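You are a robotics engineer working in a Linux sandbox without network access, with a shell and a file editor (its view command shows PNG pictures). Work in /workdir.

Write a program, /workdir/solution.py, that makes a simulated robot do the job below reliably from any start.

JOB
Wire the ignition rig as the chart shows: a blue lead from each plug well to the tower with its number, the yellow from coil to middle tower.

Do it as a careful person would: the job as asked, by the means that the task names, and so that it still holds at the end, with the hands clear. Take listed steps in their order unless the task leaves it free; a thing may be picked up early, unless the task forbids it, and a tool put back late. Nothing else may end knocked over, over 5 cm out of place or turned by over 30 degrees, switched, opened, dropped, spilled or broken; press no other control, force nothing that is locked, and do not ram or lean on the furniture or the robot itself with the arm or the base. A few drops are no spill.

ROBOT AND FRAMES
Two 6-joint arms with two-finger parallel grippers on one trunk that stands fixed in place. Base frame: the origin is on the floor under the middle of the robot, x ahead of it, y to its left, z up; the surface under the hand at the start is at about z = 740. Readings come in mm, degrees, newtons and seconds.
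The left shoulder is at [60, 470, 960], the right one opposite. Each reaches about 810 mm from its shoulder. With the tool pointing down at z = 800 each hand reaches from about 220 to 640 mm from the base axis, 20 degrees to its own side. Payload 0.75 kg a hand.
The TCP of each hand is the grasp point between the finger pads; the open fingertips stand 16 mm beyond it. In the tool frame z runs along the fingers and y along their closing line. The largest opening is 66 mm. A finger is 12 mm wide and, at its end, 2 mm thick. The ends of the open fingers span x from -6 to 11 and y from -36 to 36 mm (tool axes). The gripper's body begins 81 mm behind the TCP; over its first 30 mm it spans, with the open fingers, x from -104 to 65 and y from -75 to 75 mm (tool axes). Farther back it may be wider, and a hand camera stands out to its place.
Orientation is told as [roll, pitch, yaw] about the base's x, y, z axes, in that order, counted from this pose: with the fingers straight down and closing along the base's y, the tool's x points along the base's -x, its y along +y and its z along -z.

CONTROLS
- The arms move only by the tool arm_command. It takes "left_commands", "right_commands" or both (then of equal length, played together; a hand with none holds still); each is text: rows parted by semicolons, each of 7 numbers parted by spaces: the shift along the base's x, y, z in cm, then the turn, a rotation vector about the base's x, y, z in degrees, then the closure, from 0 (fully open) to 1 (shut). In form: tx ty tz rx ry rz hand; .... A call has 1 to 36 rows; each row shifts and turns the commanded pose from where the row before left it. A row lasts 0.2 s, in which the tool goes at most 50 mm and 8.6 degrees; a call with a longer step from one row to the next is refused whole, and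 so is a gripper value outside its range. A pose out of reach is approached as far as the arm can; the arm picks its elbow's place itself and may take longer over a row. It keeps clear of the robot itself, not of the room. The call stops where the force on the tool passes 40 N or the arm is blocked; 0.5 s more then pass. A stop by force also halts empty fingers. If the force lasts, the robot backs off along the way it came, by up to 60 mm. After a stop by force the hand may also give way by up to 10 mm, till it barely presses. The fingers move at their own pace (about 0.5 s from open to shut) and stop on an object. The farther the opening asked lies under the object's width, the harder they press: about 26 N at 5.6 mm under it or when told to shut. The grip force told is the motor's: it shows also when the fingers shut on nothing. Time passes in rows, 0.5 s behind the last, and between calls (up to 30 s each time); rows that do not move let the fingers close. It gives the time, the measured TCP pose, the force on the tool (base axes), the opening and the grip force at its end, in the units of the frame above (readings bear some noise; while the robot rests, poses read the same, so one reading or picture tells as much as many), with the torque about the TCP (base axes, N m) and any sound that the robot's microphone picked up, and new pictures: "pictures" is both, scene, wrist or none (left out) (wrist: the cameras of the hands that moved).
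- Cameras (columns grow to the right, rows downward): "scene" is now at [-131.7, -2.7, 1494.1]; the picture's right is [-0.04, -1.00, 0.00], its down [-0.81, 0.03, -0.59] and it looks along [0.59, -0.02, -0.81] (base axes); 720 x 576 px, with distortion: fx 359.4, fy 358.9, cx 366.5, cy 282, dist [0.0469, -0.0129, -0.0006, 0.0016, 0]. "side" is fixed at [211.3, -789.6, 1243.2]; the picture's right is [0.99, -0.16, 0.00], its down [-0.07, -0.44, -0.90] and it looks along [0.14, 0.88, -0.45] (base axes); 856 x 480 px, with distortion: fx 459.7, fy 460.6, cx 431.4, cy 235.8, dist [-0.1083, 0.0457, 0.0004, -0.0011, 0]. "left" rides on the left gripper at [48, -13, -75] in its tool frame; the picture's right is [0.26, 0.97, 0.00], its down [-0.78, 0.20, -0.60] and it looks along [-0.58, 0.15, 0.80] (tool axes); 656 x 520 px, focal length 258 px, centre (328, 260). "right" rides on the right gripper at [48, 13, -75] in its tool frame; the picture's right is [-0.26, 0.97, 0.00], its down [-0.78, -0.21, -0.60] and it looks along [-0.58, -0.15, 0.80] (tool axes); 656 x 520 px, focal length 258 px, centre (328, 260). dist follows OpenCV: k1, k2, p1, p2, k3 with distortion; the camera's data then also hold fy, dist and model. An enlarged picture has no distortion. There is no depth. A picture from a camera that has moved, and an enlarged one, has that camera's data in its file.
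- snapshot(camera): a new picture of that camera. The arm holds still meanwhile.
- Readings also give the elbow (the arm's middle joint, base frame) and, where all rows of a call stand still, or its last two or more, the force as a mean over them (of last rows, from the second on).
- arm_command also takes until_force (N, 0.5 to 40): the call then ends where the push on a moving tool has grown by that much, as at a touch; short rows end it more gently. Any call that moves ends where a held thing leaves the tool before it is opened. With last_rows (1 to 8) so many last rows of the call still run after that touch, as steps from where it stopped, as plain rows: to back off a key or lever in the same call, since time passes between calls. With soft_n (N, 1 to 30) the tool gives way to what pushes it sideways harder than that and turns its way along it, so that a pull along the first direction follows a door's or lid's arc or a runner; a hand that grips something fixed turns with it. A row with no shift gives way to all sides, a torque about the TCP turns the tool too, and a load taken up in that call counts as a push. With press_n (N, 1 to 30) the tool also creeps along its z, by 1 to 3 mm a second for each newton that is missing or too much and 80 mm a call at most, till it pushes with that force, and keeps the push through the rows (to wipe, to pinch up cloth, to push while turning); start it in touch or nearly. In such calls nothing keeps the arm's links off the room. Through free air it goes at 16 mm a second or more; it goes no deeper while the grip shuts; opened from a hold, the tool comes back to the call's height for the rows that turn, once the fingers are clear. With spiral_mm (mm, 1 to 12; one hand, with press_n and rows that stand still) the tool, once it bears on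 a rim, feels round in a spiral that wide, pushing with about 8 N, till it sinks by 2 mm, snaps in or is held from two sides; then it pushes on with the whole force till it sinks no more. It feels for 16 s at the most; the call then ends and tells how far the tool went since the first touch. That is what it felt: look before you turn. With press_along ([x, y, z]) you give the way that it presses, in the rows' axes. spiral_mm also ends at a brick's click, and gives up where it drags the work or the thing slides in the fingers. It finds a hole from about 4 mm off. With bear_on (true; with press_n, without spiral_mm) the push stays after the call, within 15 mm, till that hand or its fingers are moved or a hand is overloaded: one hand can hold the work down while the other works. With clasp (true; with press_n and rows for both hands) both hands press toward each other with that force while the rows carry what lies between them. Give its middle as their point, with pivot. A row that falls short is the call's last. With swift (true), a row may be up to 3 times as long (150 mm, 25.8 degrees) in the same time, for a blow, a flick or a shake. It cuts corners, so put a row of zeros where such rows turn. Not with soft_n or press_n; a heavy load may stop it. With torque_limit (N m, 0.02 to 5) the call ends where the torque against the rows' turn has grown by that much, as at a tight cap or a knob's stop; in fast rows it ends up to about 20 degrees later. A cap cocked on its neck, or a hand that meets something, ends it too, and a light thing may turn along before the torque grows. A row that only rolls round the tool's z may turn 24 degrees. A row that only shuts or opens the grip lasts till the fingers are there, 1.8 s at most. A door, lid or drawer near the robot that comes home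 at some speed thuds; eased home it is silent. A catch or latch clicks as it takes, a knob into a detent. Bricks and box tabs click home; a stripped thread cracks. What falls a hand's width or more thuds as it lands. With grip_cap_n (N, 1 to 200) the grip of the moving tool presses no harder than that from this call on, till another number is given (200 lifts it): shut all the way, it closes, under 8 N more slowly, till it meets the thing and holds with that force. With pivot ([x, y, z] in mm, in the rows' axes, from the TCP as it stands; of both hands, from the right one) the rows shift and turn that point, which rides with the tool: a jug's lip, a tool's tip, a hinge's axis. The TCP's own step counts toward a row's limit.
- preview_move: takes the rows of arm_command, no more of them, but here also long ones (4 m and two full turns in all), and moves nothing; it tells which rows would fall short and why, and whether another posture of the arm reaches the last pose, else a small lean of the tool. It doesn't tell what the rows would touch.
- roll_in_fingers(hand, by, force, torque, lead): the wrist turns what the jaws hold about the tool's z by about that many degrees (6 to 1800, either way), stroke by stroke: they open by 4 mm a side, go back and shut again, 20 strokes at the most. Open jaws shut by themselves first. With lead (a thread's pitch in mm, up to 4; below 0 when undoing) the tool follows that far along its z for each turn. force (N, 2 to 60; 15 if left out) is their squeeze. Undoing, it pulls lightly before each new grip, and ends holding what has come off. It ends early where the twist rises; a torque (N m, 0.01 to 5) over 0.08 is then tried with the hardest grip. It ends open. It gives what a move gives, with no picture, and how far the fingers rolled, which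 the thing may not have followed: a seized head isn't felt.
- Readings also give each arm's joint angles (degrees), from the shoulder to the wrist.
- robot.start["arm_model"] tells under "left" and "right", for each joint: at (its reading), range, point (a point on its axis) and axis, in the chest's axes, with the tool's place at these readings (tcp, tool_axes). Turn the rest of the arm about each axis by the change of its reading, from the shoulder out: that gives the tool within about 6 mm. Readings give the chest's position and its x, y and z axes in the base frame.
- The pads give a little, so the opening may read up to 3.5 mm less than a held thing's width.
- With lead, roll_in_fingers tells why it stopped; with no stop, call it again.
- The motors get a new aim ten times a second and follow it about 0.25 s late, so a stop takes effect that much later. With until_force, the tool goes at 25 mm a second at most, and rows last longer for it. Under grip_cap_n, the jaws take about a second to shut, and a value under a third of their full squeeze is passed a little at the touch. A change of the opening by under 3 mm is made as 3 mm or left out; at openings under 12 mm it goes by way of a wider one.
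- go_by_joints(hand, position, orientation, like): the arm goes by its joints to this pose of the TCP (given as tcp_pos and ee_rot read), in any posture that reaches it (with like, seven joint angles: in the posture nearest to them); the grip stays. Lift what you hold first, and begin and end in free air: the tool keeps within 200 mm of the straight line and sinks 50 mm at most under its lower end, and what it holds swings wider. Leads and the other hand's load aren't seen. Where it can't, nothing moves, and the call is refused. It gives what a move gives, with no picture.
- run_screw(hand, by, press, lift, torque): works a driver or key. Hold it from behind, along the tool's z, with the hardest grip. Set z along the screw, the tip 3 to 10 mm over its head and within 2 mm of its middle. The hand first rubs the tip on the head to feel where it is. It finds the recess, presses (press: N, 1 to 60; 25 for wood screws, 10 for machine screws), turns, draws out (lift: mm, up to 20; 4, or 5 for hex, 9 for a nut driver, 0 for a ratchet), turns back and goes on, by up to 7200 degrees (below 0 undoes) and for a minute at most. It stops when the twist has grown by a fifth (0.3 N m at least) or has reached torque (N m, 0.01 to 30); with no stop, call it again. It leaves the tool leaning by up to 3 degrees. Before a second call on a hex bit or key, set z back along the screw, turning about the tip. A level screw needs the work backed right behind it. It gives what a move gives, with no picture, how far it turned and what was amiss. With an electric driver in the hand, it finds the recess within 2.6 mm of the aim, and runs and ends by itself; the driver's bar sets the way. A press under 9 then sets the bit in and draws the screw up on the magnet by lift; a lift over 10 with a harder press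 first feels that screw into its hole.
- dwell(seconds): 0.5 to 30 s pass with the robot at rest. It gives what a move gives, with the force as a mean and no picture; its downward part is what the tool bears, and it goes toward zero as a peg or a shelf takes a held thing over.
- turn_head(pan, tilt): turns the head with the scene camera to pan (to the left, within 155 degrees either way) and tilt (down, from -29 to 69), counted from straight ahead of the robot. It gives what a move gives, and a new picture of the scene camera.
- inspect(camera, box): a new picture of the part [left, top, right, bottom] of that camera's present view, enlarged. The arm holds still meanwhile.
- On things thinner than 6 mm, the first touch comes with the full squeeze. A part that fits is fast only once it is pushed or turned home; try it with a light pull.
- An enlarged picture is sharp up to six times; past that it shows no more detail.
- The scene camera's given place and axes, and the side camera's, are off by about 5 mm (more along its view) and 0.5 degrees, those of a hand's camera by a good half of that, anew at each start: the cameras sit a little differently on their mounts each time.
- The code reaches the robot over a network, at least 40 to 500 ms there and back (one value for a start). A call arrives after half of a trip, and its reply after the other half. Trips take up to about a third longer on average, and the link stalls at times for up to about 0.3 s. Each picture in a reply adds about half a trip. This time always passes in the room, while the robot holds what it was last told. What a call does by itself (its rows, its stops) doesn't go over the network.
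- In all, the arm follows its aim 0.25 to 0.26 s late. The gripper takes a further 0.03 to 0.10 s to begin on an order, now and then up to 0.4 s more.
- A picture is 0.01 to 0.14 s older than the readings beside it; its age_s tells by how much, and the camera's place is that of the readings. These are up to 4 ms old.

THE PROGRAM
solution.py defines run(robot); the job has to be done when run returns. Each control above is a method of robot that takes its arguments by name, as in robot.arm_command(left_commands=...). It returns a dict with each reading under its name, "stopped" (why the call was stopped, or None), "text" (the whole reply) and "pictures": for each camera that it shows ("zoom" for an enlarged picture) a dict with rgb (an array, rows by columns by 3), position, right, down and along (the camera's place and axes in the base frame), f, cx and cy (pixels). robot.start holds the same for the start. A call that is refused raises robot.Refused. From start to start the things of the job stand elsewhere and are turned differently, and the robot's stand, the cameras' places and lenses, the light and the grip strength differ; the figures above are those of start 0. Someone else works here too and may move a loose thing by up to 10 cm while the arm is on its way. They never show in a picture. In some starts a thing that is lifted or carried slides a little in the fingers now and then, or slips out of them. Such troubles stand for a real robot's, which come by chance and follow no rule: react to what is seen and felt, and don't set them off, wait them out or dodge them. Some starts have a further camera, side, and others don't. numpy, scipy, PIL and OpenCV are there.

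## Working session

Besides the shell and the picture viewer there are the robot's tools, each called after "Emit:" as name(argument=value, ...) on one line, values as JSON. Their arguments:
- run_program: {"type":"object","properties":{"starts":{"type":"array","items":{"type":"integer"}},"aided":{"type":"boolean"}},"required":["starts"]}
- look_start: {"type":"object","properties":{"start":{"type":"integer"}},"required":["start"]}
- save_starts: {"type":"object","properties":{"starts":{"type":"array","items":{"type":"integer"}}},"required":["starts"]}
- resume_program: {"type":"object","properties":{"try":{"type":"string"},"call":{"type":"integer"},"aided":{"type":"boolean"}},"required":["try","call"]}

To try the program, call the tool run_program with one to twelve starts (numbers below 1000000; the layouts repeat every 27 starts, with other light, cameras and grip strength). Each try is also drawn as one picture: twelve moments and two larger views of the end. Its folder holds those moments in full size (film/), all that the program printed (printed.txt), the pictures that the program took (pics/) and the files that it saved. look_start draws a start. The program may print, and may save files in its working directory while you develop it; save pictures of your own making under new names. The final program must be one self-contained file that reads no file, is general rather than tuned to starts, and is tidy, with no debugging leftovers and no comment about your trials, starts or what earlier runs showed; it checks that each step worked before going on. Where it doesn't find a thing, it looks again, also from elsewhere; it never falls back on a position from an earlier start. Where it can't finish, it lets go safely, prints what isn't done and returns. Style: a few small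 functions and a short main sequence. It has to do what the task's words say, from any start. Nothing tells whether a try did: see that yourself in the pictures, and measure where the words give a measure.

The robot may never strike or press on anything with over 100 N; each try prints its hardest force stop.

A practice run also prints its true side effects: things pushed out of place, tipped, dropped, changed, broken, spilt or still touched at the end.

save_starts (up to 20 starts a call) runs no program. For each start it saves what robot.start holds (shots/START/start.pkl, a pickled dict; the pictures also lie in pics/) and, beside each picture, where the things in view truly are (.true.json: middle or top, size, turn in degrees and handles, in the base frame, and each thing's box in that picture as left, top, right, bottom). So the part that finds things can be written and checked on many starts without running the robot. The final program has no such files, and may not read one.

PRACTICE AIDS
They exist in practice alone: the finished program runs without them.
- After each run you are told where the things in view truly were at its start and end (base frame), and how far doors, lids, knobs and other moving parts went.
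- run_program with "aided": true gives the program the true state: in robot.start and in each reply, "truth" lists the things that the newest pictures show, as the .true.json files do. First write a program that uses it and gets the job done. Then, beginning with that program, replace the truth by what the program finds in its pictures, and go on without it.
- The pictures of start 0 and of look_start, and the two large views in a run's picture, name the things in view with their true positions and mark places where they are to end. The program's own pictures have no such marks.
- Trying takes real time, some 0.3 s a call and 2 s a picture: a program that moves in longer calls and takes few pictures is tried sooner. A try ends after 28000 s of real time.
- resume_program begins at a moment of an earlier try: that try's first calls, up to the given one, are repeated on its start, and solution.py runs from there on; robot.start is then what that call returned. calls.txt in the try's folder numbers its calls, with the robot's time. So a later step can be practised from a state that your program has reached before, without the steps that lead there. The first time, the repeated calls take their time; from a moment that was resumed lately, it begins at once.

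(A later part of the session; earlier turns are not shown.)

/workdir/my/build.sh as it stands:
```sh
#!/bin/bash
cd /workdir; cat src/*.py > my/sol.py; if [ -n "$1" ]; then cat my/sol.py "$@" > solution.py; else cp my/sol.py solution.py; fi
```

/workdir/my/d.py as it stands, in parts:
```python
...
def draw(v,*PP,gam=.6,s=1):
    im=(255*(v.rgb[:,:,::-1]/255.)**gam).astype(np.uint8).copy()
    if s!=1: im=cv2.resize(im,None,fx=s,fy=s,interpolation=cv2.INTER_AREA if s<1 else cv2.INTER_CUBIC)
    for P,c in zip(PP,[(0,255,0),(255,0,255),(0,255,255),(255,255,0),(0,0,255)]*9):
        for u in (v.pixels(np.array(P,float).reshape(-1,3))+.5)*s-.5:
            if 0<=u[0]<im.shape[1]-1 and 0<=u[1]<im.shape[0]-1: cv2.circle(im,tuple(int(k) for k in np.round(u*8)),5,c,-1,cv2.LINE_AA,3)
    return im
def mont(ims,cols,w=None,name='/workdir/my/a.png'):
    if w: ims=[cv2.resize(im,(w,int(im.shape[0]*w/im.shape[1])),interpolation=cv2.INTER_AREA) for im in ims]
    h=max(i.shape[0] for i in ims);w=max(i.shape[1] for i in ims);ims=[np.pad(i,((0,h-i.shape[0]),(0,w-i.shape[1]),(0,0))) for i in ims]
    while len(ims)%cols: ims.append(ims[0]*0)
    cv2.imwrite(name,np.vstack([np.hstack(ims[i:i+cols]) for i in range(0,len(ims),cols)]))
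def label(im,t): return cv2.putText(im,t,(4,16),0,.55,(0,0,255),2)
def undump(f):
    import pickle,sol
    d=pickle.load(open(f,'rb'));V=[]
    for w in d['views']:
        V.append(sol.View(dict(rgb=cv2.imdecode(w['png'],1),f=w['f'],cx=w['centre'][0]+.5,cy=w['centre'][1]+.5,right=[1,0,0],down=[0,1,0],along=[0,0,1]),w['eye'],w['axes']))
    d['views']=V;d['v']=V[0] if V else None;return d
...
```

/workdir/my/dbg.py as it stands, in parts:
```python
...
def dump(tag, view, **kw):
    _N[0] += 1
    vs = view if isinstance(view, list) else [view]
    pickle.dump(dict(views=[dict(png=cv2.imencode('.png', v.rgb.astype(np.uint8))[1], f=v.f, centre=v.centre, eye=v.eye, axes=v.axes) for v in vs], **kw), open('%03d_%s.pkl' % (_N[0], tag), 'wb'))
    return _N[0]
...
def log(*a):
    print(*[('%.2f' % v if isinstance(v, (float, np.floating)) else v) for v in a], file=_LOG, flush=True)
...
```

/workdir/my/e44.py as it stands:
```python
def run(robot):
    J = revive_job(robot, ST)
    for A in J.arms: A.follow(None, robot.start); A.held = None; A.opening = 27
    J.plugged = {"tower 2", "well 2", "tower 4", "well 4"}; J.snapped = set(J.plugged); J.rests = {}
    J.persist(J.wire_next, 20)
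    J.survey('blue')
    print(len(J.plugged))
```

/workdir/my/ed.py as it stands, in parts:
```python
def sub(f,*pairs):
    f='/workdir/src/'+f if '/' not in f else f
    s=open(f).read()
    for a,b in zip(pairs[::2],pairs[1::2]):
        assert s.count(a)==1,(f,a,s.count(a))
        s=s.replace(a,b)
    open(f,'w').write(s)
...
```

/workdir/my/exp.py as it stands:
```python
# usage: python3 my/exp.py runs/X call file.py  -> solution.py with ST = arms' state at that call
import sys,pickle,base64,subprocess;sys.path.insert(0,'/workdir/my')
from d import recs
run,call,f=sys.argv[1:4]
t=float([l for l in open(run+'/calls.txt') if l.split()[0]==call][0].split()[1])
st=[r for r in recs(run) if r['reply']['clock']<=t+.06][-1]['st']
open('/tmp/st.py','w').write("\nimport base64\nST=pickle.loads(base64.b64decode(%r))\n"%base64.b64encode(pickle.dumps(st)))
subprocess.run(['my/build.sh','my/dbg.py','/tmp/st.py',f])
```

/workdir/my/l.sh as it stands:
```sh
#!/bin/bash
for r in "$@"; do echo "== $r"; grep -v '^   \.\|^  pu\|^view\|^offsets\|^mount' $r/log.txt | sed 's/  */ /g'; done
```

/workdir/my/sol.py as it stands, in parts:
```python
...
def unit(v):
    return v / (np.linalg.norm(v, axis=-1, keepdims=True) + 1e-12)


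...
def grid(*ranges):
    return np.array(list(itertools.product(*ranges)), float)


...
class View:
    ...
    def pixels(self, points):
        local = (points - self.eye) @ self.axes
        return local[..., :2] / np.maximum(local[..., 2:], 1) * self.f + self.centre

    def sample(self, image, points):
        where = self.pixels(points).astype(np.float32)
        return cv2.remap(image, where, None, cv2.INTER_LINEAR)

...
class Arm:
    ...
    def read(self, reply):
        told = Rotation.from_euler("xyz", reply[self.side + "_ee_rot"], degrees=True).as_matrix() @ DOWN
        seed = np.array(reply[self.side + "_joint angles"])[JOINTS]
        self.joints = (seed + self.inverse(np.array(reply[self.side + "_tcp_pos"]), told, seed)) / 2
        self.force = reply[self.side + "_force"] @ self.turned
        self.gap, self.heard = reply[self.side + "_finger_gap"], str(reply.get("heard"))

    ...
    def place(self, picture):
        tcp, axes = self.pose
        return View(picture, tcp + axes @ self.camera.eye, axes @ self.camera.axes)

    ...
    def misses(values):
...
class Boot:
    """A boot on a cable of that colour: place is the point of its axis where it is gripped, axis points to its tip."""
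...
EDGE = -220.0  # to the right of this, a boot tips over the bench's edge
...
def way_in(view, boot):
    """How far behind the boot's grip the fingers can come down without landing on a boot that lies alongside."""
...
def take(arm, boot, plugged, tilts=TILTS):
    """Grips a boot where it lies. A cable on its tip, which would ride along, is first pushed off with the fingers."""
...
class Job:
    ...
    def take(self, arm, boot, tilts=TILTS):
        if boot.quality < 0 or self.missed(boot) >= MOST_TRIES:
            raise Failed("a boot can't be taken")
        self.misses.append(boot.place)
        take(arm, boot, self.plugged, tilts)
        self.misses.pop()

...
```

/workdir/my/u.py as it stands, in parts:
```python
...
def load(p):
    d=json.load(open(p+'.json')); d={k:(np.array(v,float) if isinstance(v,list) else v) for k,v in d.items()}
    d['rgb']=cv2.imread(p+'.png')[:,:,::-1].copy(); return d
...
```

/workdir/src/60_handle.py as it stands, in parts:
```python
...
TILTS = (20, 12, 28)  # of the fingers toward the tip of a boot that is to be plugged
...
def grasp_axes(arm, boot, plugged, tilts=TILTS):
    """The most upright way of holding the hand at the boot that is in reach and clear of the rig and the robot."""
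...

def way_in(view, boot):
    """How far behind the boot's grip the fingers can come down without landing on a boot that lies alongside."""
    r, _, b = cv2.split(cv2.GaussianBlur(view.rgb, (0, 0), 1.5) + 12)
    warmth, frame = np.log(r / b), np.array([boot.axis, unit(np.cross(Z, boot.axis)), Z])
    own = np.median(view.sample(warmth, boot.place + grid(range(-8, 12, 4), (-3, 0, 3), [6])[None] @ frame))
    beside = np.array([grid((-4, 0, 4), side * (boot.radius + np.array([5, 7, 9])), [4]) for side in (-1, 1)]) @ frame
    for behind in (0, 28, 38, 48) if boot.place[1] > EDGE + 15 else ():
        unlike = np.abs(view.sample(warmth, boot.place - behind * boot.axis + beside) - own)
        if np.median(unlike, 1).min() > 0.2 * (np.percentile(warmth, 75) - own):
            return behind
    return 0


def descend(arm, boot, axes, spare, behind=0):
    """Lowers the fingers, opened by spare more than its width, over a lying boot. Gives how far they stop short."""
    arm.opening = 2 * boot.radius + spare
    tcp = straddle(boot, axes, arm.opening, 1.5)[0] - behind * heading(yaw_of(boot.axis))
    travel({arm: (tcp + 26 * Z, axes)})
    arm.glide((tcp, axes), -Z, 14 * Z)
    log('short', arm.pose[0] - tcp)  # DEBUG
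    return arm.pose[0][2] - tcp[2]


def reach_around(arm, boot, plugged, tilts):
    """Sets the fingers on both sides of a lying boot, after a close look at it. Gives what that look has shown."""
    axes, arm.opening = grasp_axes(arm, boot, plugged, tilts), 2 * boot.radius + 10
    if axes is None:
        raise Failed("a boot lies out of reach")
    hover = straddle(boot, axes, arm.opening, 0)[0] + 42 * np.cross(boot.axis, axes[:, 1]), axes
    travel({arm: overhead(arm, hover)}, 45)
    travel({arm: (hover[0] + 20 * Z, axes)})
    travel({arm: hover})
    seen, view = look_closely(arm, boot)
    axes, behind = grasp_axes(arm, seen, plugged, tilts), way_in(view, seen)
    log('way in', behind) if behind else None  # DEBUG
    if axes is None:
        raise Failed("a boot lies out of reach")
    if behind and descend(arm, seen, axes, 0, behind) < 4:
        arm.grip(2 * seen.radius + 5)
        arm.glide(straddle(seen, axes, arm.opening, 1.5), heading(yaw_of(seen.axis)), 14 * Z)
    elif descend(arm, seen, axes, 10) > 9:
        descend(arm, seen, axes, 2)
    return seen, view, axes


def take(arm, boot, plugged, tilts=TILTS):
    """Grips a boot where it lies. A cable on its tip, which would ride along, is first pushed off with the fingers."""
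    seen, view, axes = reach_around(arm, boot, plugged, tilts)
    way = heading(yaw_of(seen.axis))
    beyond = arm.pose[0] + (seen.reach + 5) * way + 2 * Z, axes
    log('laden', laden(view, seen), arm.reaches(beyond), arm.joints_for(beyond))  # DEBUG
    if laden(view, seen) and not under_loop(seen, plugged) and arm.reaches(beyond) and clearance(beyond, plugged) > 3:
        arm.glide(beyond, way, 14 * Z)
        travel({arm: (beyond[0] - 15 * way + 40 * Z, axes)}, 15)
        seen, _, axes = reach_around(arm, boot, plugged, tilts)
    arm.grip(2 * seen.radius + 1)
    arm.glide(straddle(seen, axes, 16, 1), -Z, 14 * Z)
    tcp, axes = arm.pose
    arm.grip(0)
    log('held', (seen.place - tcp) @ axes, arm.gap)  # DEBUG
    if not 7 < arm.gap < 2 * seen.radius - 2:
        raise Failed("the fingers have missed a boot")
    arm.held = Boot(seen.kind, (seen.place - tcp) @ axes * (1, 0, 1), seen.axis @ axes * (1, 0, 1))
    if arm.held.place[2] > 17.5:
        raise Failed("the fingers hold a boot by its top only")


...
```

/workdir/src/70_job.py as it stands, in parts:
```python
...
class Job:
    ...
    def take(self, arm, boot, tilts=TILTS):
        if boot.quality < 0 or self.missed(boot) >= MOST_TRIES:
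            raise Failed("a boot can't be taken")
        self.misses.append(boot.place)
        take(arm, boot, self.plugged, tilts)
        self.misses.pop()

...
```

```bash
cd /workdir && my/l.sh runs/067_start2721 | cut -c1-200 | head -70; echo; my/l.sh runs/057_start2721 | grep -A16 '^take 35' | cut -c1-200
```

```text
== runs/067_start2721
check 0
survey 1 2 bg(-133,-120)-66 yg(-83,-167)-90 bg(-194,-93)-89 bb(-142,335)55 bb(-253,442)89 bg(-158,-141)-91 yg(-90,162)95 bb(-203,397)89 bg(-242,-47)-91 bb(-164,349)88
doubts [[-1.6, 11.4, 2.3, 18.0], [18.0, 13.1, 18.0, -1.7], [8.1, -2.6, 11.4, 12.9], [1.2, 10.8, -2.2, 18.0]]
crossing 2 [-168.9 289.9 7. ] 184 44
covered [False, False, False, False]
take 3 left black [-147.4 334.5 12.5] off [-5.2 -0.7 4. ] yaw 55 pitch -5 q 0.42 [0.15, 0.21, -0.96]
way in 28
short [ 3. -0.7 0.2]
laden False True [ 49.6 39. 92.3 -13.4 54.7 115.4]
held [ 2. -0.8 7.9] 6.60
TROUBLE the fingers have missed a boot
check 0
survey 4 2 bg(-139,-99)-66 bb(-124,362)59 yg(-83,-167)-90 bg(-194,-93)-89 bb(-253,442)90 yg(-90,162)95 bb(-203,397)89 bg(-161,-121)-91 bg(-243,-47)-90 bb(-149,370)85
doubts [[2.3, 5.9, 1.9, 17.9], [18.0, 13.4, 18.0, -2.0], [3.4, -1.9, 6.9, 13.2], [2.6, 6.1, 1.7, 18.0]]
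crossing 5 [-156.9 307.7 7. ] 184 52
covered [False, False, False, False]
take 6 left black [-129.6 361.8 11.3] off [-4.8 -0.6 2.9] yaw 59 pitch -5 q 0.43 [0.12, 0.25, -0.96]
short [ 4.6 -0.6 3.9]
laden False True [ 45.3 38. 93.8 -13.7 54.4 115.8]
held [3.2 1.8 7.1] 12.20
take 7 right gray [-145.2 -98.4 11.1] off [-6.1 1.1 2.8] yaw -67 pitch -4 q 0.40 [0.12, -0.27, -0.96]
way in 28
short [0.8 0.5 2.9]
laden False True [ 30.6 23.1 125.7 -28.3 36.4 119.6]
held [ 0.9 -0.9 12.7] 11.60
sight 8 tower 2 held [-9.3 -1.2 14.2] tilt 19 dtip [-10.1 -4.5 1.4] 0.36 socket [-0.3 -1.1 -4.1] 0.12 gap 15.50
TROUBLE a boot sits badly in the fingers
check 0
survey 9 2 yg(-89,163)97 yg(-82,-167)-89 bg(-99,-89)-88 bb(-253,442)90 bb(-171,344)92 bg(-194,-93)-89 bb(-203,397)88 bb(-124,401)89 bg(-243,-48)-90 bg(-163,-145)-94
doubts [[18.0, 13.5, -2.0, 18.0], [14.5, 14.2, 18.0, -2.0], [15.9, -2.2, 12.8, 12.5], [1.8, 12.5, 18.0, 16.8]]
covered [False, False, False, False]
take 10 left black [-127.3 400.4 9.2] off [-2.4 -1. 0.8] yaw 92 pitch 0 q 0.45 [0.0, 0.3, -0.95]
short [-0.1 -0.2 -0.6]
laden False True [ 43.6 37.4 98.1 -11.6 61.3 145.6]
held [2.6 0.9 9.2] 11.90
take 11 right gray [-107.4 -84.9 10.2] off [-7.4 4.1 1.8] yaw -95 pitch 1 q 0.40 [0.01, -0.32, -0.95]
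short [-0.3 -0.3 0.2]
laden False True [ 30.6 30.2 113.3 -22.8 50.7 140.3]
held [ 2.4 -1. 10.9] 10.60
sight 12 tower 2 held [ 2.6 -0.5 11.4] tilt 20 dtip [ 0.3 -0.7 0.7] 0.37 socket [ 0.2 0.2 -0.1] 0.25 gap 15.50
SNAP 17 [15.8 -0.3 -0.7] [16.4 -0.3 -1.2]
sight 13 well 2 held [2.4 0.7 8.9] tilt 20 dtip [-0.2 0.6 -0.1] 0.34 socket [ 0.9 0.5 -2.2] 0.19 gap 17.80
SNAP 17 [25.5 -0.5 0.4] [25.3 -0.6 -0.2]
check 2
survey 14 2 yg(-83,-167)-90 yg(-89,163)97 bb(-252,442)90 bb(-171,344)92 bg(-194,-93)-89 bb(-203,397)89 bg(-163,-145)-94 bg(-243,-48)-90
doubts [[13.4, 18.0, -1.9], [13.8, -1.9, 18.0], [-1.8, 12.8, 13.1]]
covered [False, False, False]
take 15 left black [-173.8 343.7 8.7] off [-2.1 -0.8 0.2] yaw 96 pitch 0 q 0.45 [-0.01, 0.29, -0.96]
short [ 0.2 -0.1 -0.2]
laden False True [ 52.7 39.3 94.3 -7. 65.4 154.9]
held [2.5 0.6 9.5] 11.90
take 16 right gray [-166.1 -142.9 9.8] off [-2.7 3.1 1.7] yaw -94 pitch 1 q 0.40 [-0.03, -0.33, -0.94]
short [ 0.1 0.4 -0.4]
laden False True [ 26.8 22.1 131.3 -28.4 40.8 143.3]
held [ 1.8 -0.6 10.5] 10.60
sight 17 tower 4 held [ 2.3 -0.5 10.3] tilt 21 dtip [ 0.6 -0.5 0. ] 0.35 socket [-0.1 -0. -0.1] 0.29 gap 15.80
SNAP 17 [14.4 -0. -0.6] [16.2 0.2 -0.5]
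sight 18 well 4 held [2.6 0.8 7.9] tilt 17 dtip [-0.6 0.5 -3.7] 0.34 socket [ 0.6 0.4 -0.5] 0.10 gap 17.20
sight 19 well 4 held [2.5 0.8 8.1] tilt 17 dtip [-0.1 0. 0.1] 0.34 socket [ 1.1 0.2 -0.9] 0.11 gap 17.20
SNAP 17 [25.2 -0.1 -0.7] [26.2 -0.3 -0.8]
check 4
survey 20 4 yg(-82,-167)-89 bb(-252,442)90 bg(-89,162)97 bb(-203,397)88 bg(-194,-93)-89 bg(-242,-48)-90
take 21 right gray [ -86.3 -164.6 9.5] off [-3.4 3. 1.5] yaw -89 pitch 1 q 0.39 [-0.02, -0.34, -0.94]
short [-0.5 -0.5 -0.7]
laden False True [ 18.4 28.7 117.1 -29.9 44.5 129.6]
held [ 3.1 -0.4 9.9] 10.60
sight 22 tower middle held [ 4.1 -0.5 9.2] tilt 21 dtip [ 1.1 -0.4 -0.3] 0.32 socket [0.2 0.4 0.2] 0.25 gap 15.50
SNAP 17 [14.4 -0.8 -0.7] [15.7 -0.7 -0.5]
check 5

take 35 left black [-147.3 334.4 12.6] off [-5. -0.8 4.1] yaw 55 pitch -5 q 0.44 [0.15, 0.21, -0.96]
short [ 4.1 -0.6 8. ]
laden False True [ 49.1 38.5 91.4 -13.1 56. 114.5]
held [ 5.9 2.7 10.3] 12.20
take 36 right gray [-130.3 -118.7 11.4] off [3. 1.7 3.1] yaw -60 pitch -4 q 0.42 [0.13, -0.31, -0.94]
short [ 0.4 -0.1 0.7]
laden False True [ 25.7 23.4 125.6 -30.8 33.5 110.6]
held [ 3.2 0.5 10. ] 10.60
sight 37 tower 2 held [ 3.6 -0.4 10.1] tilt 20 dtip [ 0.4 -0.6 0.1] 0.36 socket [ 0.2 0.4 -0.1] 0.23 gap 15.50
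SNAP 14 [14.4 -0.2 -0.2] [15.6 -0.5 -0.7]
sight 38 well 2 held [ 0.5 0.8 13.1] tilt 16 dtip [-6.5 0.8 -0.5] 0.39 socket [ 0.6 0.5 -1.8] 0.14 gap 17.50
sight 39 well 2 held [ 0.6 0.8 13. ] tilt 16 dtip [ 0.1 -0.1 -0. ] 0.36 socket [ 1.1 0.4 -1.7] 0.19 gap 17.50
SNAP 20 [25.2 -0.4 -0.8] [25.2 -0.5 -1.3]
check 2
survey 40 2 yg(-83,-167)-89 bg(-194,-93)-89 bb(-252,442)90 yg(-90,162)95 bg(-242,-48)-89 bg(-155,-139)-89 bb(-204,397)85 bb(-169,351)90
doubts [[13.4, -1.8, 18.0], [-1.8, 12.9, 12.8], [13.2, 18.0, -2.0]]
covered [False, False, False]
```

```bash
cd /workdir && cat src/40_boot.py && cat my/t44.py && python3 - <<'E'
import pickle,cv2,numpy as np
ims=[]
for f in ['003_take','006_take','007_take','008_sight']:
    d=pickle.load(open('/workdir/runs/067_start2721/%s.pkl'%f,'rb'))
    im=cv2.imdecode(d['views'][0]['png'],1)[:,:,::-1]
    ims.append(cv2.resize(im,(656,520)))
cv2.imwrite('/workdir/my/a.png',np.vstack([np.hstack(ims[:2]),np.hstack(ims[2:])]))
E
```

```text
# ---------------------------------------------------------------- boots

GRIP = 20.0  # the fingers take a boot this far behind its shoulder


class Boot:
    """A boot on a cable of that colour: place is the point of its axis where it is gripped, axis points to its tip."""

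    def __init__(self, kind, place, axis, quality=0.0, colour=None):
        self.kind, self.colour, self.quality = kind, colour, quality
        self.place, self.axis = np.array(place, float), unit(axis)
        self.radius, self.reach = SHAPES[kind][:, 1].max(), GRIP + SHAPES[kind][-1, 0]
        self.tip, self.rear = self.place + self.reach * self.axis, self.place + (GRIP + SHAPES[kind][0, 0]) * self.axis
        self.solid = SHAPES[kind], self.place + GRIP * self.axis, self.axis

    def moved(self, shift, axes):
        return Boot(self.kind, shift + axes @ self.place, axes @ self.axis, self.quality)

    def tilt(self):
        return np.degrees(np.arcsin(self.axis[2]))

    def surroundings(self, margin):
        return np.array([self.tip, self.rear])[:, None] + margin * np.vstack([np.eye(3), -np.eye(3)])

    def overlaps(self, other):
        gaps = np.linspace(self.rear, self.tip, 10)[:, None] - np.linspace(other.rear, other.tip, 20)[3:-3]
        return (np.linalg.norm(gaps, axis=-1).min(1) < 13).sum() > 3

    def fitted(self, view, spread, coarse, shown=None, squash=1.0):
        """The boot as the view shows it, sought within the spread (along, across, up, pitch, yaw)."""
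        across = unit(np.cross(Z, self.axis))
        frame = np.array([self.axis, across, np.cross(self.axis, across)])
        points, tangents = outline([self.solid], view.eye, 1.5)
        points = points - (1 - squash) * np.outer((points - self.place) @ across, across)
        if shown:
            points, tangents = points[shown(points)], tangents[shown(points)]

        def score(changes, blur):
            turns, places = turn(-changes[:, 3:] @ frame[1:]), self.place + changes[:, None, :3] @ frame
            return view.match((points - self.place) @ turns + places, tangents @ turns, blur).mean(1)

        best, quality = search(score, np.zeros(5), spread, np.geomspace(coarse, 1, 18), 200)
        return Boot(self.kind, self.place + best[:3] @ frame, turn(best[3:] @ frame[1:]) @ self.axis, quality)


def seated(name):
    """The boot that belongs in a socket, pushed home."""
    colour = "yellow" if name in ("coil", "tower middle") else "blue"
    return Boot("black" if "well" in name else "gray", SOCKETS[name] - GRIP * X, X, colour=colour)


def looks_plugged(view, name):
    """Whether the view shows the boot in the socket rather than the mouth that it would hide."""
    solid, shifts = seated(name).solid, grid((-1.5, 0, 1.5), (-1, -0.5, 0, 0.5, 1), [0])[:, None]
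    points, tangents = outline([solid], view.eye, 1.5)
    boot = view.match(points + shifts, tangents, 1.5)[:, points[:, 0] < -0.5]
    points, tangents = outline([socket_solid(name)], view.eye, 0.8)
    mouth = view.match(points + shifts, tangents, 1.5)[:, hidden(points, view.eye, [solid])]
    return boot.mean(1).max() > mouth.mean(1).max() - 0.05


import sys,glob,pickle;sys.path.insert(0,'/workdir/my')
from d import *;from sol import *
ims=[]
for o in pickle.load(open('/tmp/nb.pkl','rb')):
    d=undump(o[2]);b=d['b'];B=Boot(b['kind'],b['place'],b['axis']);w=way_in(d['v'],B)
    if w:
        a=unit(np.cross(Z,B.axis));P=[B.place+(t-w)*B.axis+s*(B.radius+1)*a-5*Z for t in range(-5,6) for s in (-1,1)]
        ims.append(label(cv2.resize(draw(d['v'],P,P),(270,214),interpolation=cv2.INTER_AREA),'%s %d'%(o[2][5:-9].replace('_start',' '),w)))
        for p in d['v'].pixels(np.array(P))*270/656: cv2.circle(ims[-1],tuple(int(k) for k in p),1,(0,255,0),-1)
print(len(ims));mont(ims,7)
```

View /workdir/my/a.png

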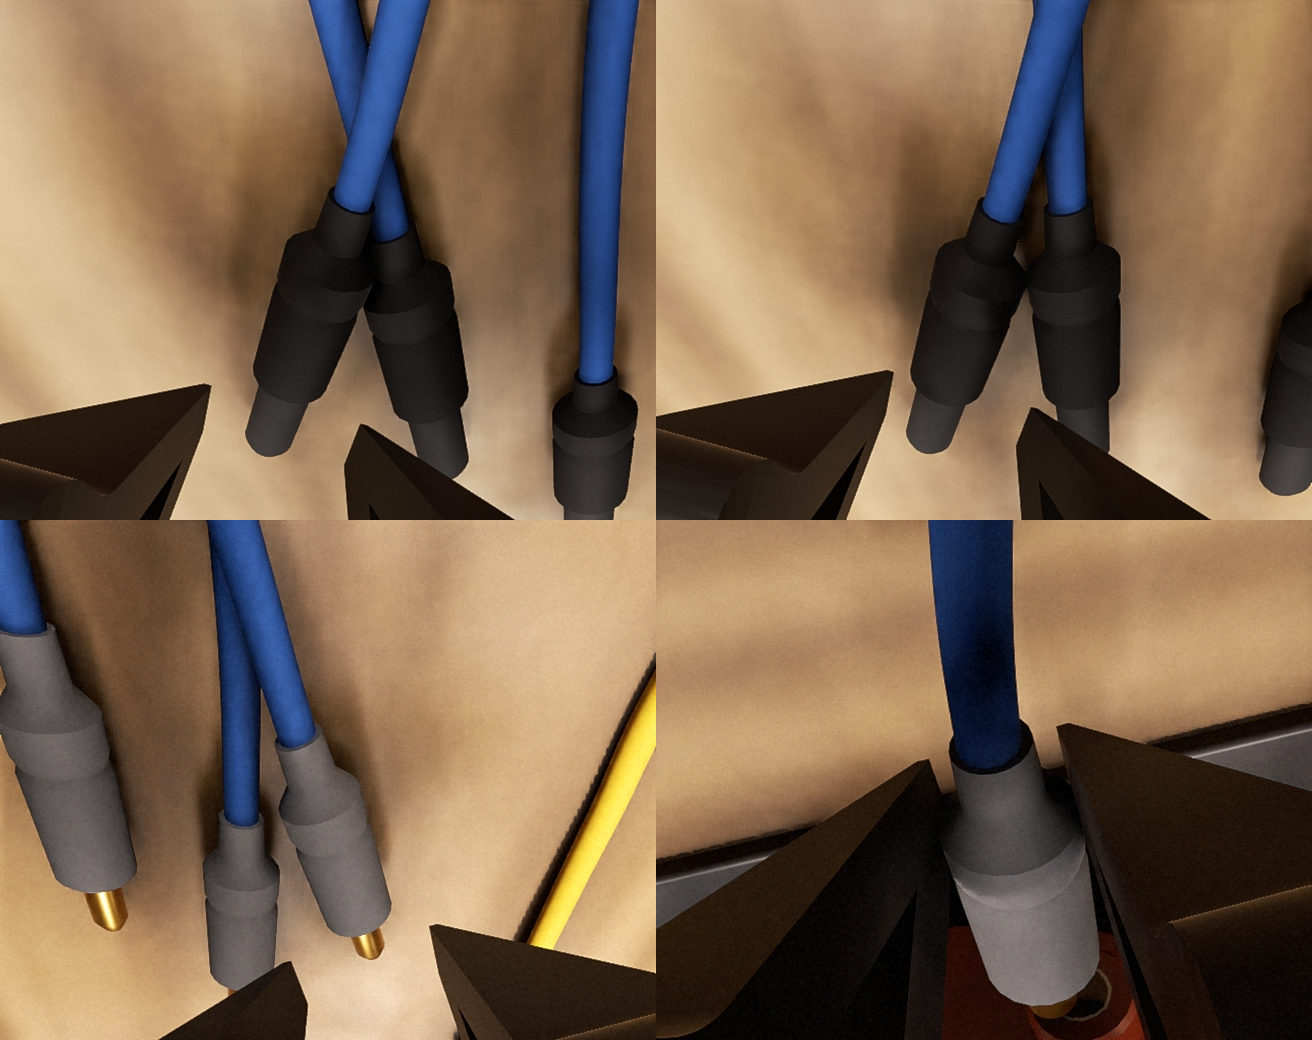

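```bash
cd /workdir && my/build.sh my/dbg.py && cat my/d.py && cat > my/t45.py <<'E'
import sys,glob,pickle;sys.path.insert(0,'/workdir/my')
from d import *;from sol import *
ims=[];F=[]
for f in [o[2] for o in pickle.load(open('/tmp/nb.pkl','rb'))]+sorted(glob.glob('runs/06[67]*/*take.pkl')):
    d=undump(f);b=d['b'];B=Boot(b['kind'],b['place'],b['axis']);w=way_in(d['v'],B)
    if w:
        F.append(f)
        a=unit(np.cross(Z,B.axis));P=[B.place+(t-w)*B.axis+s*(B.radius+1)*a-5*Z for t in range(-5,6) for s in (-1,1)]
        ims.append(label(cv2.resize(draw(d['v'],P,P),(328,260),interpolation=cv2.INTER_AREA),'%s %d'%(f[5:-9].replace('_start',' '),w)))
        for p in d['v'].pixels(np.array(P))*328/656: cv2.circle(ims[-1],tuple(int(k) for k in p),1,(0,255,0),-1)
        P=[B.place+t*B.axis+s*(B.radius+6)*a+4*Z for t in range(-5,6) for s in (-1,1)]
        for p in d['v'].pixels(np.array(P))*328/656: cv2.circle(ims[-1],tuple(int(k) for k in p),1,(255,0,255),-1)
pickle.dump(F,open('/tmp/fire.pkl','wb'))
print(len(ims));mont(ims,6)
E
python3 my/t45.py
```

```text
import numpy as np,cv2
np.set_printoptions(precision=1,suppress=True,linewidth=200)
def draw(v,*PP,gam=.6,s=1):
    im=(255*(v.rgb[:,:,::-1]/255.)**gam).astype(np.uint8).copy()
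    if s!=1: im=cv2.resize(im,None,fx=s,fy=s,interpolation=cv2.INTER_AREA if s<1 else cv2.INTER_CUBIC)
    for P,c in zip(PP,[(0,255,0),(255,0,255),(0,255,255),(255,255,0),(0,0,255)]*9):
        for u in (v.pixels(np.array(P,float).reshape(-1,3))+.5)*s-.5:
            if 0<=u[0]<im.shape[1]-1 and 0<=u[1]<im.shape[0]-1: cv2.circle(im,tuple(int(k) for k in np.round(u*8)),5,c,-1,cv2.LINE_AA,3)
    return im
def mont(ims,cols,w=None,name='/workdir/my/a.png'):
    if w: ims=[cv2.resize(im,(w,int(im.shape[0]*w/im.shape[1])),interpolation=cv2.INTER_AREA) for im in ims]
    h=max(i.shape[0] for i in ims);w=max(i.shape[1] for i in ims);ims=[np.pad(i,((0,h-i.shape[0]),(0,w-i.shape[1]),(0,0))) for i in ims]
    while len(ims)%cols: ims.append(ims[0]*0)
    cv2.imwrite(name,np.vstack([np.hstack(ims[i:i+cols]) for i in range(0,len(ims),cols)]))
def label(im,t): return cv2.putText(im,t,(4,16),0,.55,(0,0,255),2)
def undump(f):
    import pickle,sol
    d=pickle.load(open(f,'rb'));V=[]
    for w in d['views']:
        V.append(sol.View(dict(rgb=cv2.imdecode(w['png'],1),f=w['f'],cx=w['centre'][0]+.5,cy=w['centre'][1]+.5,right=[1,0,0],down=[0,1,0],along=[0,0,1]),w['eye'],w['axes']))
    d['views']=V;d['v']=V[0] if V else None;return d
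def recs(run):
    import pickle
    f=open(run+'/rec.pkl','rb');out=[]
    while True:
        try: out.append(pickle.load(f))
        except EOFError: return out
18
```

View /workdir/my/a.png

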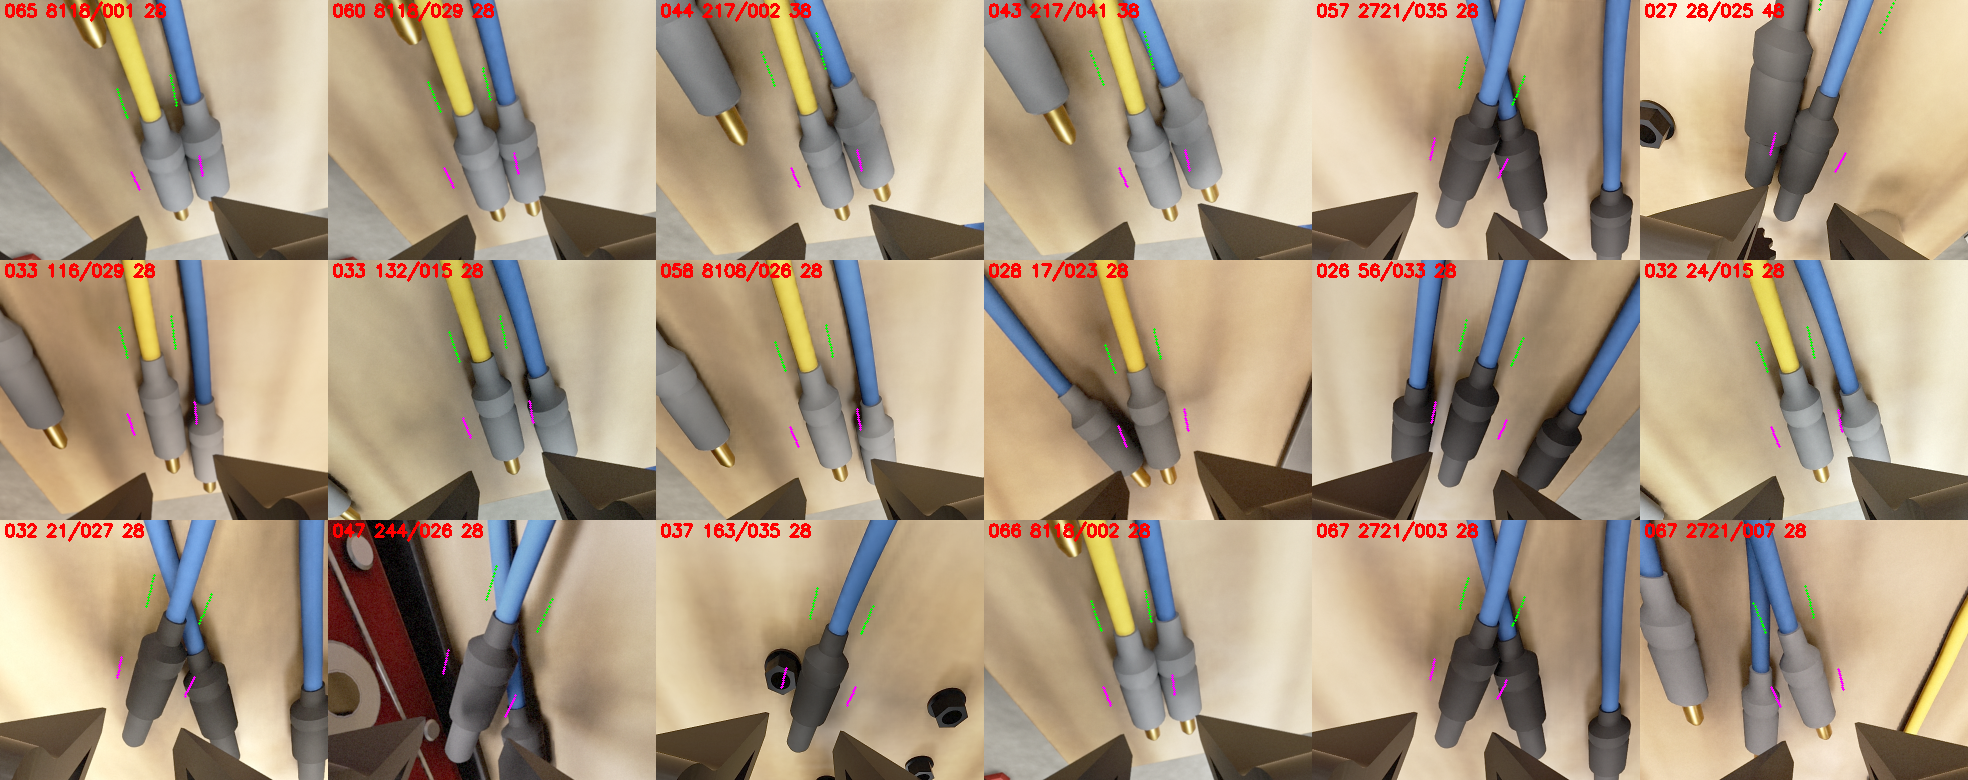

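```bash
cd /workdir && cat > my/t46.py <<'E'
import sys,glob,pickle;sys.path.insert(0,'/workdir/my')
from d import *;from sol import *
np.set_printoptions(precision=2)
for f in pickle.load(open('/tmp/fire.pkl','rb')):
    d=undump(f);b=d['b'];boot=Boot(b['kind'],b['place'],b['axis']);view=d['v']
    r, _, b = cv2.split(cv2.GaussianBlur(view.rgb, (0, 0), 1.5) + 12)
    warmth, frame = np.log(r / b), np.array([boot.axis, unit(np.cross(Z, boot.axis)), Z])
    own = np.median(view.sample(warmth, boot.place + grid(range(-8, 12, 4), (-3, 0, 3), [6])[None] @ frame))
    beside = np.array([grid((-4, 0, 4, 8, 12), side * (boot.radius + np.array([3, 5, 7])), [4]) for side in (-1, 1)]) @ frame
    out=[]
    for behind in (0,28,38,48,58):
        like = np.abs(view.sample(warmth, boot.place - behind * boot.axis + beside) - own) < 0.2 * (np.percentile(warmth, 75) - own)
        out.append(like.mean(1).max())
    print(f,np.array(out))
E
python3 my/t46.py
```

```text
runs/065_start8118/001_take.pkl [1.   0.67 0.27 0.   0.6 ]
runs/060_start8118/029_take.pkl [1.   0.33 0.   0.27 0.67]
runs/044_start217/002_take.pkl [0.8  0.8  0.2  0.13 0.6 ]
runs/043_start217/041_take.pkl [0.8  0.8  0.2  0.13 0.6 ]
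runs/057_start2721/035_take.pkl [0.27 0.33 0.   0.   0.  ]
runs/027_start28/025_take.pkl [0.93 1.   0.87 0.4  0.  ]
runs/033_start116/029_take.pkl [0.8  0.   0.   0.07 0.  ]
runs/033_start132/015_take.pkl [0.27 0.13 0.   0.33 0.8 ]
runs/058_start8108/026_take.pkl [0.47 0.   0.   0.2  0.67]
runs/028_start17/023_take.pkl [1. 0. 0. 0. 0.]
runs/026_start56/033_take.pkl [0.33 0.   0.   0.2  0.67]
runs/032_start24/015_take.pkl [0.13 0.   0.   0.2  0.6 ]
runs/032_start21/027_take.pkl [0.33 0.13 0.   0.07 0.  ]
runs/047_start244/026_take.pkl [0.73 0.   0.   0.53 1.  ]
runs/037_start163/035_take.pkl [0.33 0.   0.   0.2  0.6 ]
runs/066_start8118/002_take.pkl [1.   0.6  0.2  0.27 0.6 ]
runs/067_start2721/003_take.pkl [0.33 0.33 0.   0.   0.  ]
runs/067_start2721/007_take.pkl [0.27 0.   0.   0.2  0.67]
```

```bash
cd /workdir && cat my/ed.py && grep -n 'EDGE =' src/*.py && python3 - <<'E'
import sys;sys.path.insert(0,'my')
s=open('src/60_handle.py').read()
a=s.index('def way_in');b=s.index('def descend')
s=s[:a]+'''def way_in(view, boot):
    """How far behind the boot's grip the fingers have to come down if another boot lies tight along its side."""
    r, _, b = cv2.split(cv2.GaussianBlur(view.rgb, (0, 0), 1.5) + 12)
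    warmth, frame = np.log(r / b), np.array([boot.axis, unit(np.cross(Z, boot.axis)), Z])
    own = np.median(view.sample(warmth, boot.place + grid(range(-8, 12, 4), (-3, 0, 3), [6])[None] @ frame))

    def rubber(alongs, gap):
        beside = np.array([grid(alongs, side * (boot.radius + gap + np.array([0, 2, 4])), [4]) for side in (-1, 1)])
        unlike = np.abs(view.sample(warmth, boot.place + beside @ frame) - own)
        return (unlike < 0.2 * (np.percentile(warmth, 75) - own)).mean(1).max()

    if boot.place[1] < EDGE + 15 or rubber(range(-4, 13, 4), 3) < 0.78:
        return 0
    return next((behind for behind in (28, 38, 48) if rubber(np.array([-4, 0, 4]) - behind, 5) < 0.5), 0)


'''+s[b:]
s=s.replace('def reach_around(arm, boot, plugged, tilts):','def reach_around(arm, boot, plugged, tilts, sliding=False):')
s=s.replace('axes, behind = grasp_axes(arm, seen, plugged, tilts), way_in(view, seen)','axes, behind = grasp_axes(arm, seen, plugged, tilts), way_in(view, seen) if sliding else 0')
s=s.replace('def take(arm, boot, plugged, tilts=TILTS):','def take(arm, boot, plugged, tilts, sliding):')
s=s.replace('seen, view, axes = reach_around(arm, boot, plugged, tilts)','seen, view, axes = reach_around(arm, boot, plugged, tilts, sliding)')
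open('src/60_handle.py','w').write(s)
s=open('src/70_job.py').read()
s=s.replace('take(arm, boot, self.plugged, tilts)\n','take(arm, boot, self.plugged, tilts, sliding=len(self.misses) == 1)\n')
open('src/70_job.py','w').write(s)
E
grep -n '[^_.]take(' src/*.py; my/build.sh my/dbg.py; python3 my/t45.py
```

```text
def sub(f,*pairs):
    f='/workdir/src/'+f if '/' not in f else f
    s=open(f).read()
    for a,b in zip(pairs[::2],pairs[1::2]):
        assert s.count(a)==1,(f,a,s.count(a))
        s=s.replace(a,b)
    open(f,'w').write(s)
def cut(f,a,b,new):
    f='/workdir/src/'+f
    s=open(f).read();i=s.index(a);j=s.index(b,i) if b else len(s)
    open(f,'w').write(s[:i]+new+s[j:])
src/50_survey.py:5:EDGE = -220.0  # to the right of this, a boot tips over the bench's edge
src/60_handle.py:142:def take(arm, boot, plugged, tilts, sliding):
src/70_job.py:84:    def take(self, arm, boot, tilts=TILTS):
src/70_job.py:88:        take(arm, boot, self.plugged, tilts, sliding=len(self.misses) == 1)
8
```

View /workdir/my/a.png

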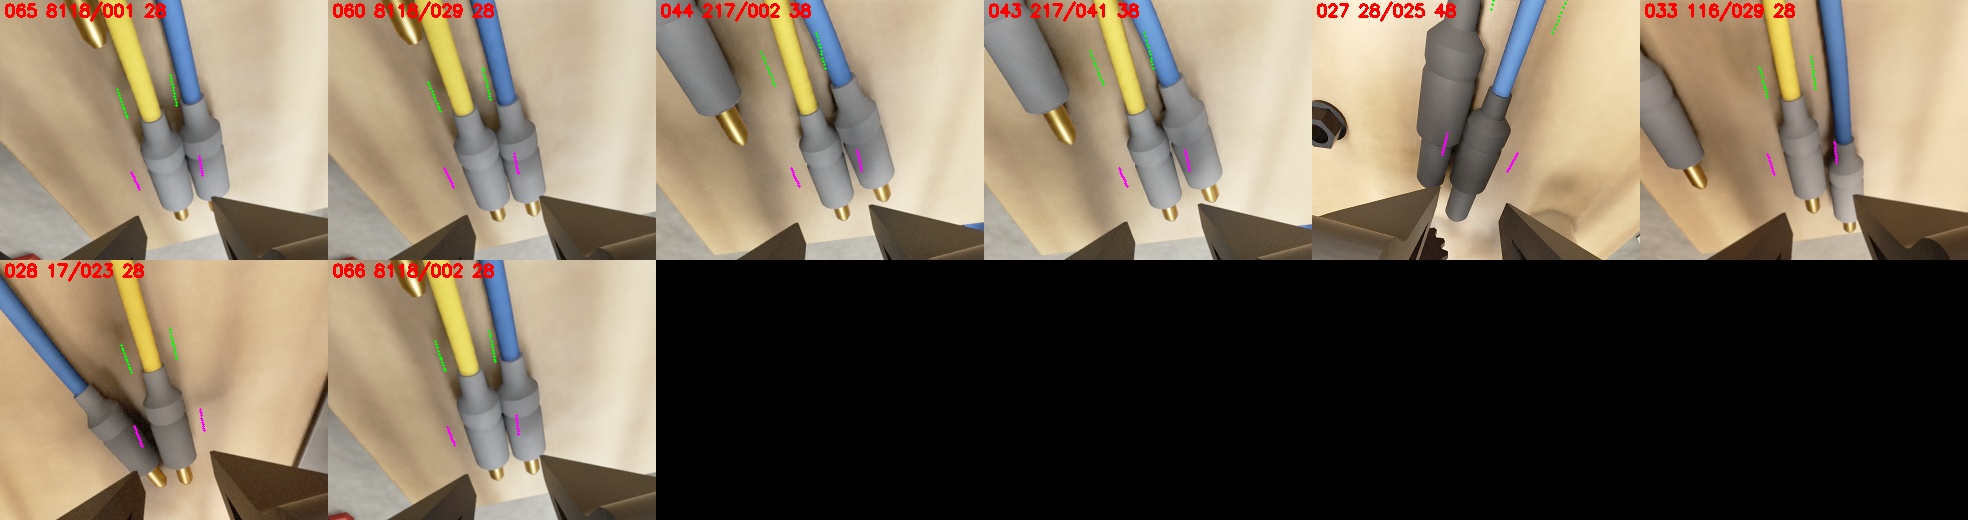

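```bash
cd /workdir && python3 - <<'E'
import sys;sys.path.insert(0,'my')
from ed import *
sub('70_job.py','''        self.misses.append(boot.place)
        take(arm, boot, self.plugged, tilts, sliding=len(self.misses) == 1)
''','''        first_try = not self.misses
        self.misses.append(boot.place)
        take(arm, boot, self.plugged, tilts, may_slide=first_try)
''')
s=open('src/60_handle.py').read().replace('sliding','may_slide');open('src/60_handle.py','w').write(s)
E
for p in "043_start217 41" "027_start28 25" "028_start17 23"; do set -- $p; echo "== $1"; grep -n -B9 "^take $2 " runs/$1/log.txt | sed 's/  */ /g' | cut -c1-170; done
```

```text
== 043_start217
515- . 574.5 l [-17.5 137.6 74. ] lag [ 0.1 -1.5 0. -0.3 0.1 0.4] F [ 8.1 -8.4 -3. ] gap 27.20 
516- . 576.0 l [-23.1 148. 130.1] lag [-0.1 -1. 2.3 0.6 -1.2 -1. ] F [ 5.9 -6. -2.2] gap 27.20 
517- . 577.0 l [-21. 145.9 173.1] lag [-0.1 -2.3 0.9 0.1 -0.1 0.5] F [-0.3 -1.1 -2.5] gap 27.20 
518- . 580.0 l [-206.3 595.5 282.6] lag [ 1. -0.4 3.4 -1.5 -2.4 1.3] F [ 3.3 -0.6 0.7] gap 27.20 
519-check 4
520-survey 40 2 bb(-240,316)83 bb(-270,366)91 bg(-249,-122)-81 yg(-247,156)94 yg(-212,-172)-80 bg(-196,-163)-73
521- . 588.3 r [-215.2 -174.8 176.1] lag [-0.9 0.4 0.9 1.4 -2.4 -1. ] F [1. 0.2 2.5] gap 27.50 
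522- . 589.7 r [-212. -172.3 80. ] lag [-0.1 1.1 0.5 -0.1 -0.1 -0.2] F [1.2 1.1 1.3] gap 27.50 
523- . 590.5 r [-213.6 -173.5 59.5] lag [ 0.2 1.2 0.2 -0.2 -0.1 0.2] F [1.6 0.8 1.5] gap 27.50 
524:take 41 right gray [-215.4 -171.5 9.6] off [-2.7 0.8 1.1] yaw -81 pitch 1 q 0.39 [0.05, -0.33, -0.94]
== 027_start28
278- . 347.2 r [-162.3 -113.7 268.4] lag [ 0.1 2.2 -2.1 0.8 1.5 -0.2] F [-3.1 -2.4 -2.7] gap 66.00 
279- . 350.8 r [-212.8 -242.9 272.4] lag [-0.8 -0.5 1.4 -0.3 -1.2 -0.2] F [3.4 0.2 0.8] gap 66.00 
280- . 352.7 l [-161.3 343.1 264.9] lag [ 0.2 1.8 -2. 0.5 1. 0.1] F [-3.8 4.1 -2.4] gap 66.00 
281- . 356.5 l [-213.3 593.5 276. ] lag [ 0. -0.1 1.6 -0.8 -1.8 0.1] F [ 3.4 -1. 1. ] gap 66.00 
282-survey 24 4 bg(-194,42)-83 bb(-270,367)90 yg(-119,164)93 yg(-119,-165)-90 bg(-249,-122)-86 bg(-168,68)-73 bb(-163,534)83 bb(-178,557)82
283-doubts [[36.2, -1.9, 40.1], [-3.2, 35.2, 5.3], [5.2, 39.4, -2.8]]
284- . 360.1 l [-182. 560.2 167.1] lag [-0.5 -0.3 0.5 0.3 -1.1 -0.3] F [-1. 0.8 0.6] gap 29.00 
285- . 361.5 l [-179.5 561.6 71.2] lag [-0. -0.3 0.7 0. -0.2 0.1] F [ 0.2 -0. 1.1] gap 29.00 
286- . 362.4 l [-182.3 563. 50.5] lag [ 0.2 -0.1 0.2 0.1 0. -0.1] F [1. 0.5 1.6] gap 29.00 
287:take 25 left black [-184.7 552. 10.8] off [-6.1 -5.7 2.4] yaw 82 pitch 1 q 0.40 [0.05, 0.35, -0.94]
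== 028_start17
276- . 335.1 l [-19.4 134.6 73.8] lag [-0.1 0.1 -0.4 -0. 0.3 -0.5] F [ 0.1 1. -0.5] gap 27.50 
277- . 336.7 l [-28.4 136.1 109.1] lag [ 0.2 -2. 0.7 0.4 0. -0.2] F [ 2.9 -4. -2.1] gap 27.50 
278- . 338.0 l [-26.3 131.7 178.7] lag [ 0.1 -2.2 2.4 -0. -0.9 0.4] F [-0.8 1.7 -2.7] gap 27.50 
279- . 340.8 l [-166.7 533.8 284.5] lag [ 0.2 0.1 3. -1.3 -2.6 -0.3] F [ 4.3 -0.4 0.6] gap 27.50 
280-check 4
281-survey 22 2 bb(-265,313)95 bg(-86,-131)-58 yg(-116,198)92 bg(-254,-174)-91 yg(-63,-125)-74
282- . 349.2 r [ -65.8 -130. 168.4] lag [-0. 0.5 -1.1 0.5 0.1 -0.1] F [-3.3 -3.9 -1. ] gap 27.30 
283- . 350.8 r [ -65.6 -127.8 79.5] lag [-0.3 1.1 0.2 0.1 -0.4 -0.6] F [0.5 1.1 1.4] gap 27.30 
284- . 351.7 r [ -64.6 -127.7 59. ] lag [-0.1 1. 0.4 -0.3 -0.4 0.1] F [0.8 0.3 1.3] gap 27.30 
285:take 23 right gray [ -67. -126. 9.3] off [-3.1 -0.1 1. ] yaw -75 pitch 1 q 0.36 [0.06, -0.22, -0.97]
```

```bash
cd /workdir && grep ' 580.0 ' runs/043_start217/calls.txt; grep ' 356.5 ' runs/027_start28/calls.txt; grep ' 340.8 ' runs/028_start17/calls.txt; C=$(grep ' 580.0 ' runs/043_start217/calls.txt | head -1 | cut -d' ' -f1); python3 my/exp.py runs/043_start217 $C my/e44.py; echo $C
```

```text
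413 580.0 s arm_command
226 356.5 s arm_command
219 340.8 s arm_command
413
```

Emit:
resume_program(try="043_start217", call=413)

```text
start 217: the program ran to its end; ended at 1159 s after 441 calls; force stops 3, the hardest at 52 N; side effects: none; picture: runs/068_start217/film.png
truly, at the start (base frame, mm): ignition lead middle [283.0, -52.0, 745.0]; plug boot middle [273.0, 203.0, 749.0], turned -174.0 degrees; tower boot middle [293.0, -301.0, 748.0], turned 2.0 degrees; ignition lead middle [349.0, 64.0, 745.0]; plug boot middle [369.0, 317.0, 749.0], turned -11.0 degrees; tower boot middle [364.0, -184.0, 748.0], turned 13.0 degrees; ignition lead middle [415.0, -103.0, 749.0]; plug boot middle [526.0, 122.0, 759.0], turned -82.0 degrees; tower boot middle [372.0, -345.0, 748.0], turned 180.0 degrees; ignition lead middle [510.0, -91.0, 745.0]; plug boot middle [508.0, 164.0, 749.0], turned 4.0 degrees; tower boot middle [479.0, -337.0, 748.0], turned 168.0 degrees; coil lead middle [594.0, -108.0, 768.0]; tower boot middle [466.0, -3.0, 749.0], turned -137.0 degrees; tower boot middle [727.0, -185.0, 830.0], turned 67.0 degrees; flange nut middle [435.0, 330.0, 746.0], turned -90.0 degrees
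truly, at the end (base frame, mm): ignition lead middle [408.0, -84.0, 809.0]; plug boot middle [536.0, 30.0, 802.0], turned 84.0 degrees; tower boot middle [530.0, -201.0, 844.0], turned 96.0 degrees; ignition lead middle [426.0, 9.0, 803.0]; plug boot middle [536.0, 170.0, 802.0], turned -90.0 degrees; tower boot middle [530.0, -149.0, 844.0], turned -91.0 degrees; ignition lead middle [412.0, -23.0, 774.0]; plug boot middle [536.0, 100.0, 802.0], turned 89.0 degrees; tower boot middle [530.0, -149.0, 792.0], turned 98.0 degrees; ignition lead middle [402.0, -118.0, 775.0]; plug boot middle [536.0, -40.0, 802.0], turned -90.0 degrees; tower boot middle [530.0, -201.0, 792.0], turned -104.0 degrees; coil lead middle [440.0, -235.0, 804.0]; tower boot middle [530.0, -295.0, 802.0], turned 94.0 degrees; tower boot middle [530.0, -175.0, 818.0], turned -93.0 degrees; large tappet middle [310.0, 435.0, 754.0], turned -90.0 degrees
Setback: a boot doesn't lie where it seemed to.
Setback: a boot doesn't lie where it seemed to.
Setback: a boot sits badly in the fingers.
10
```

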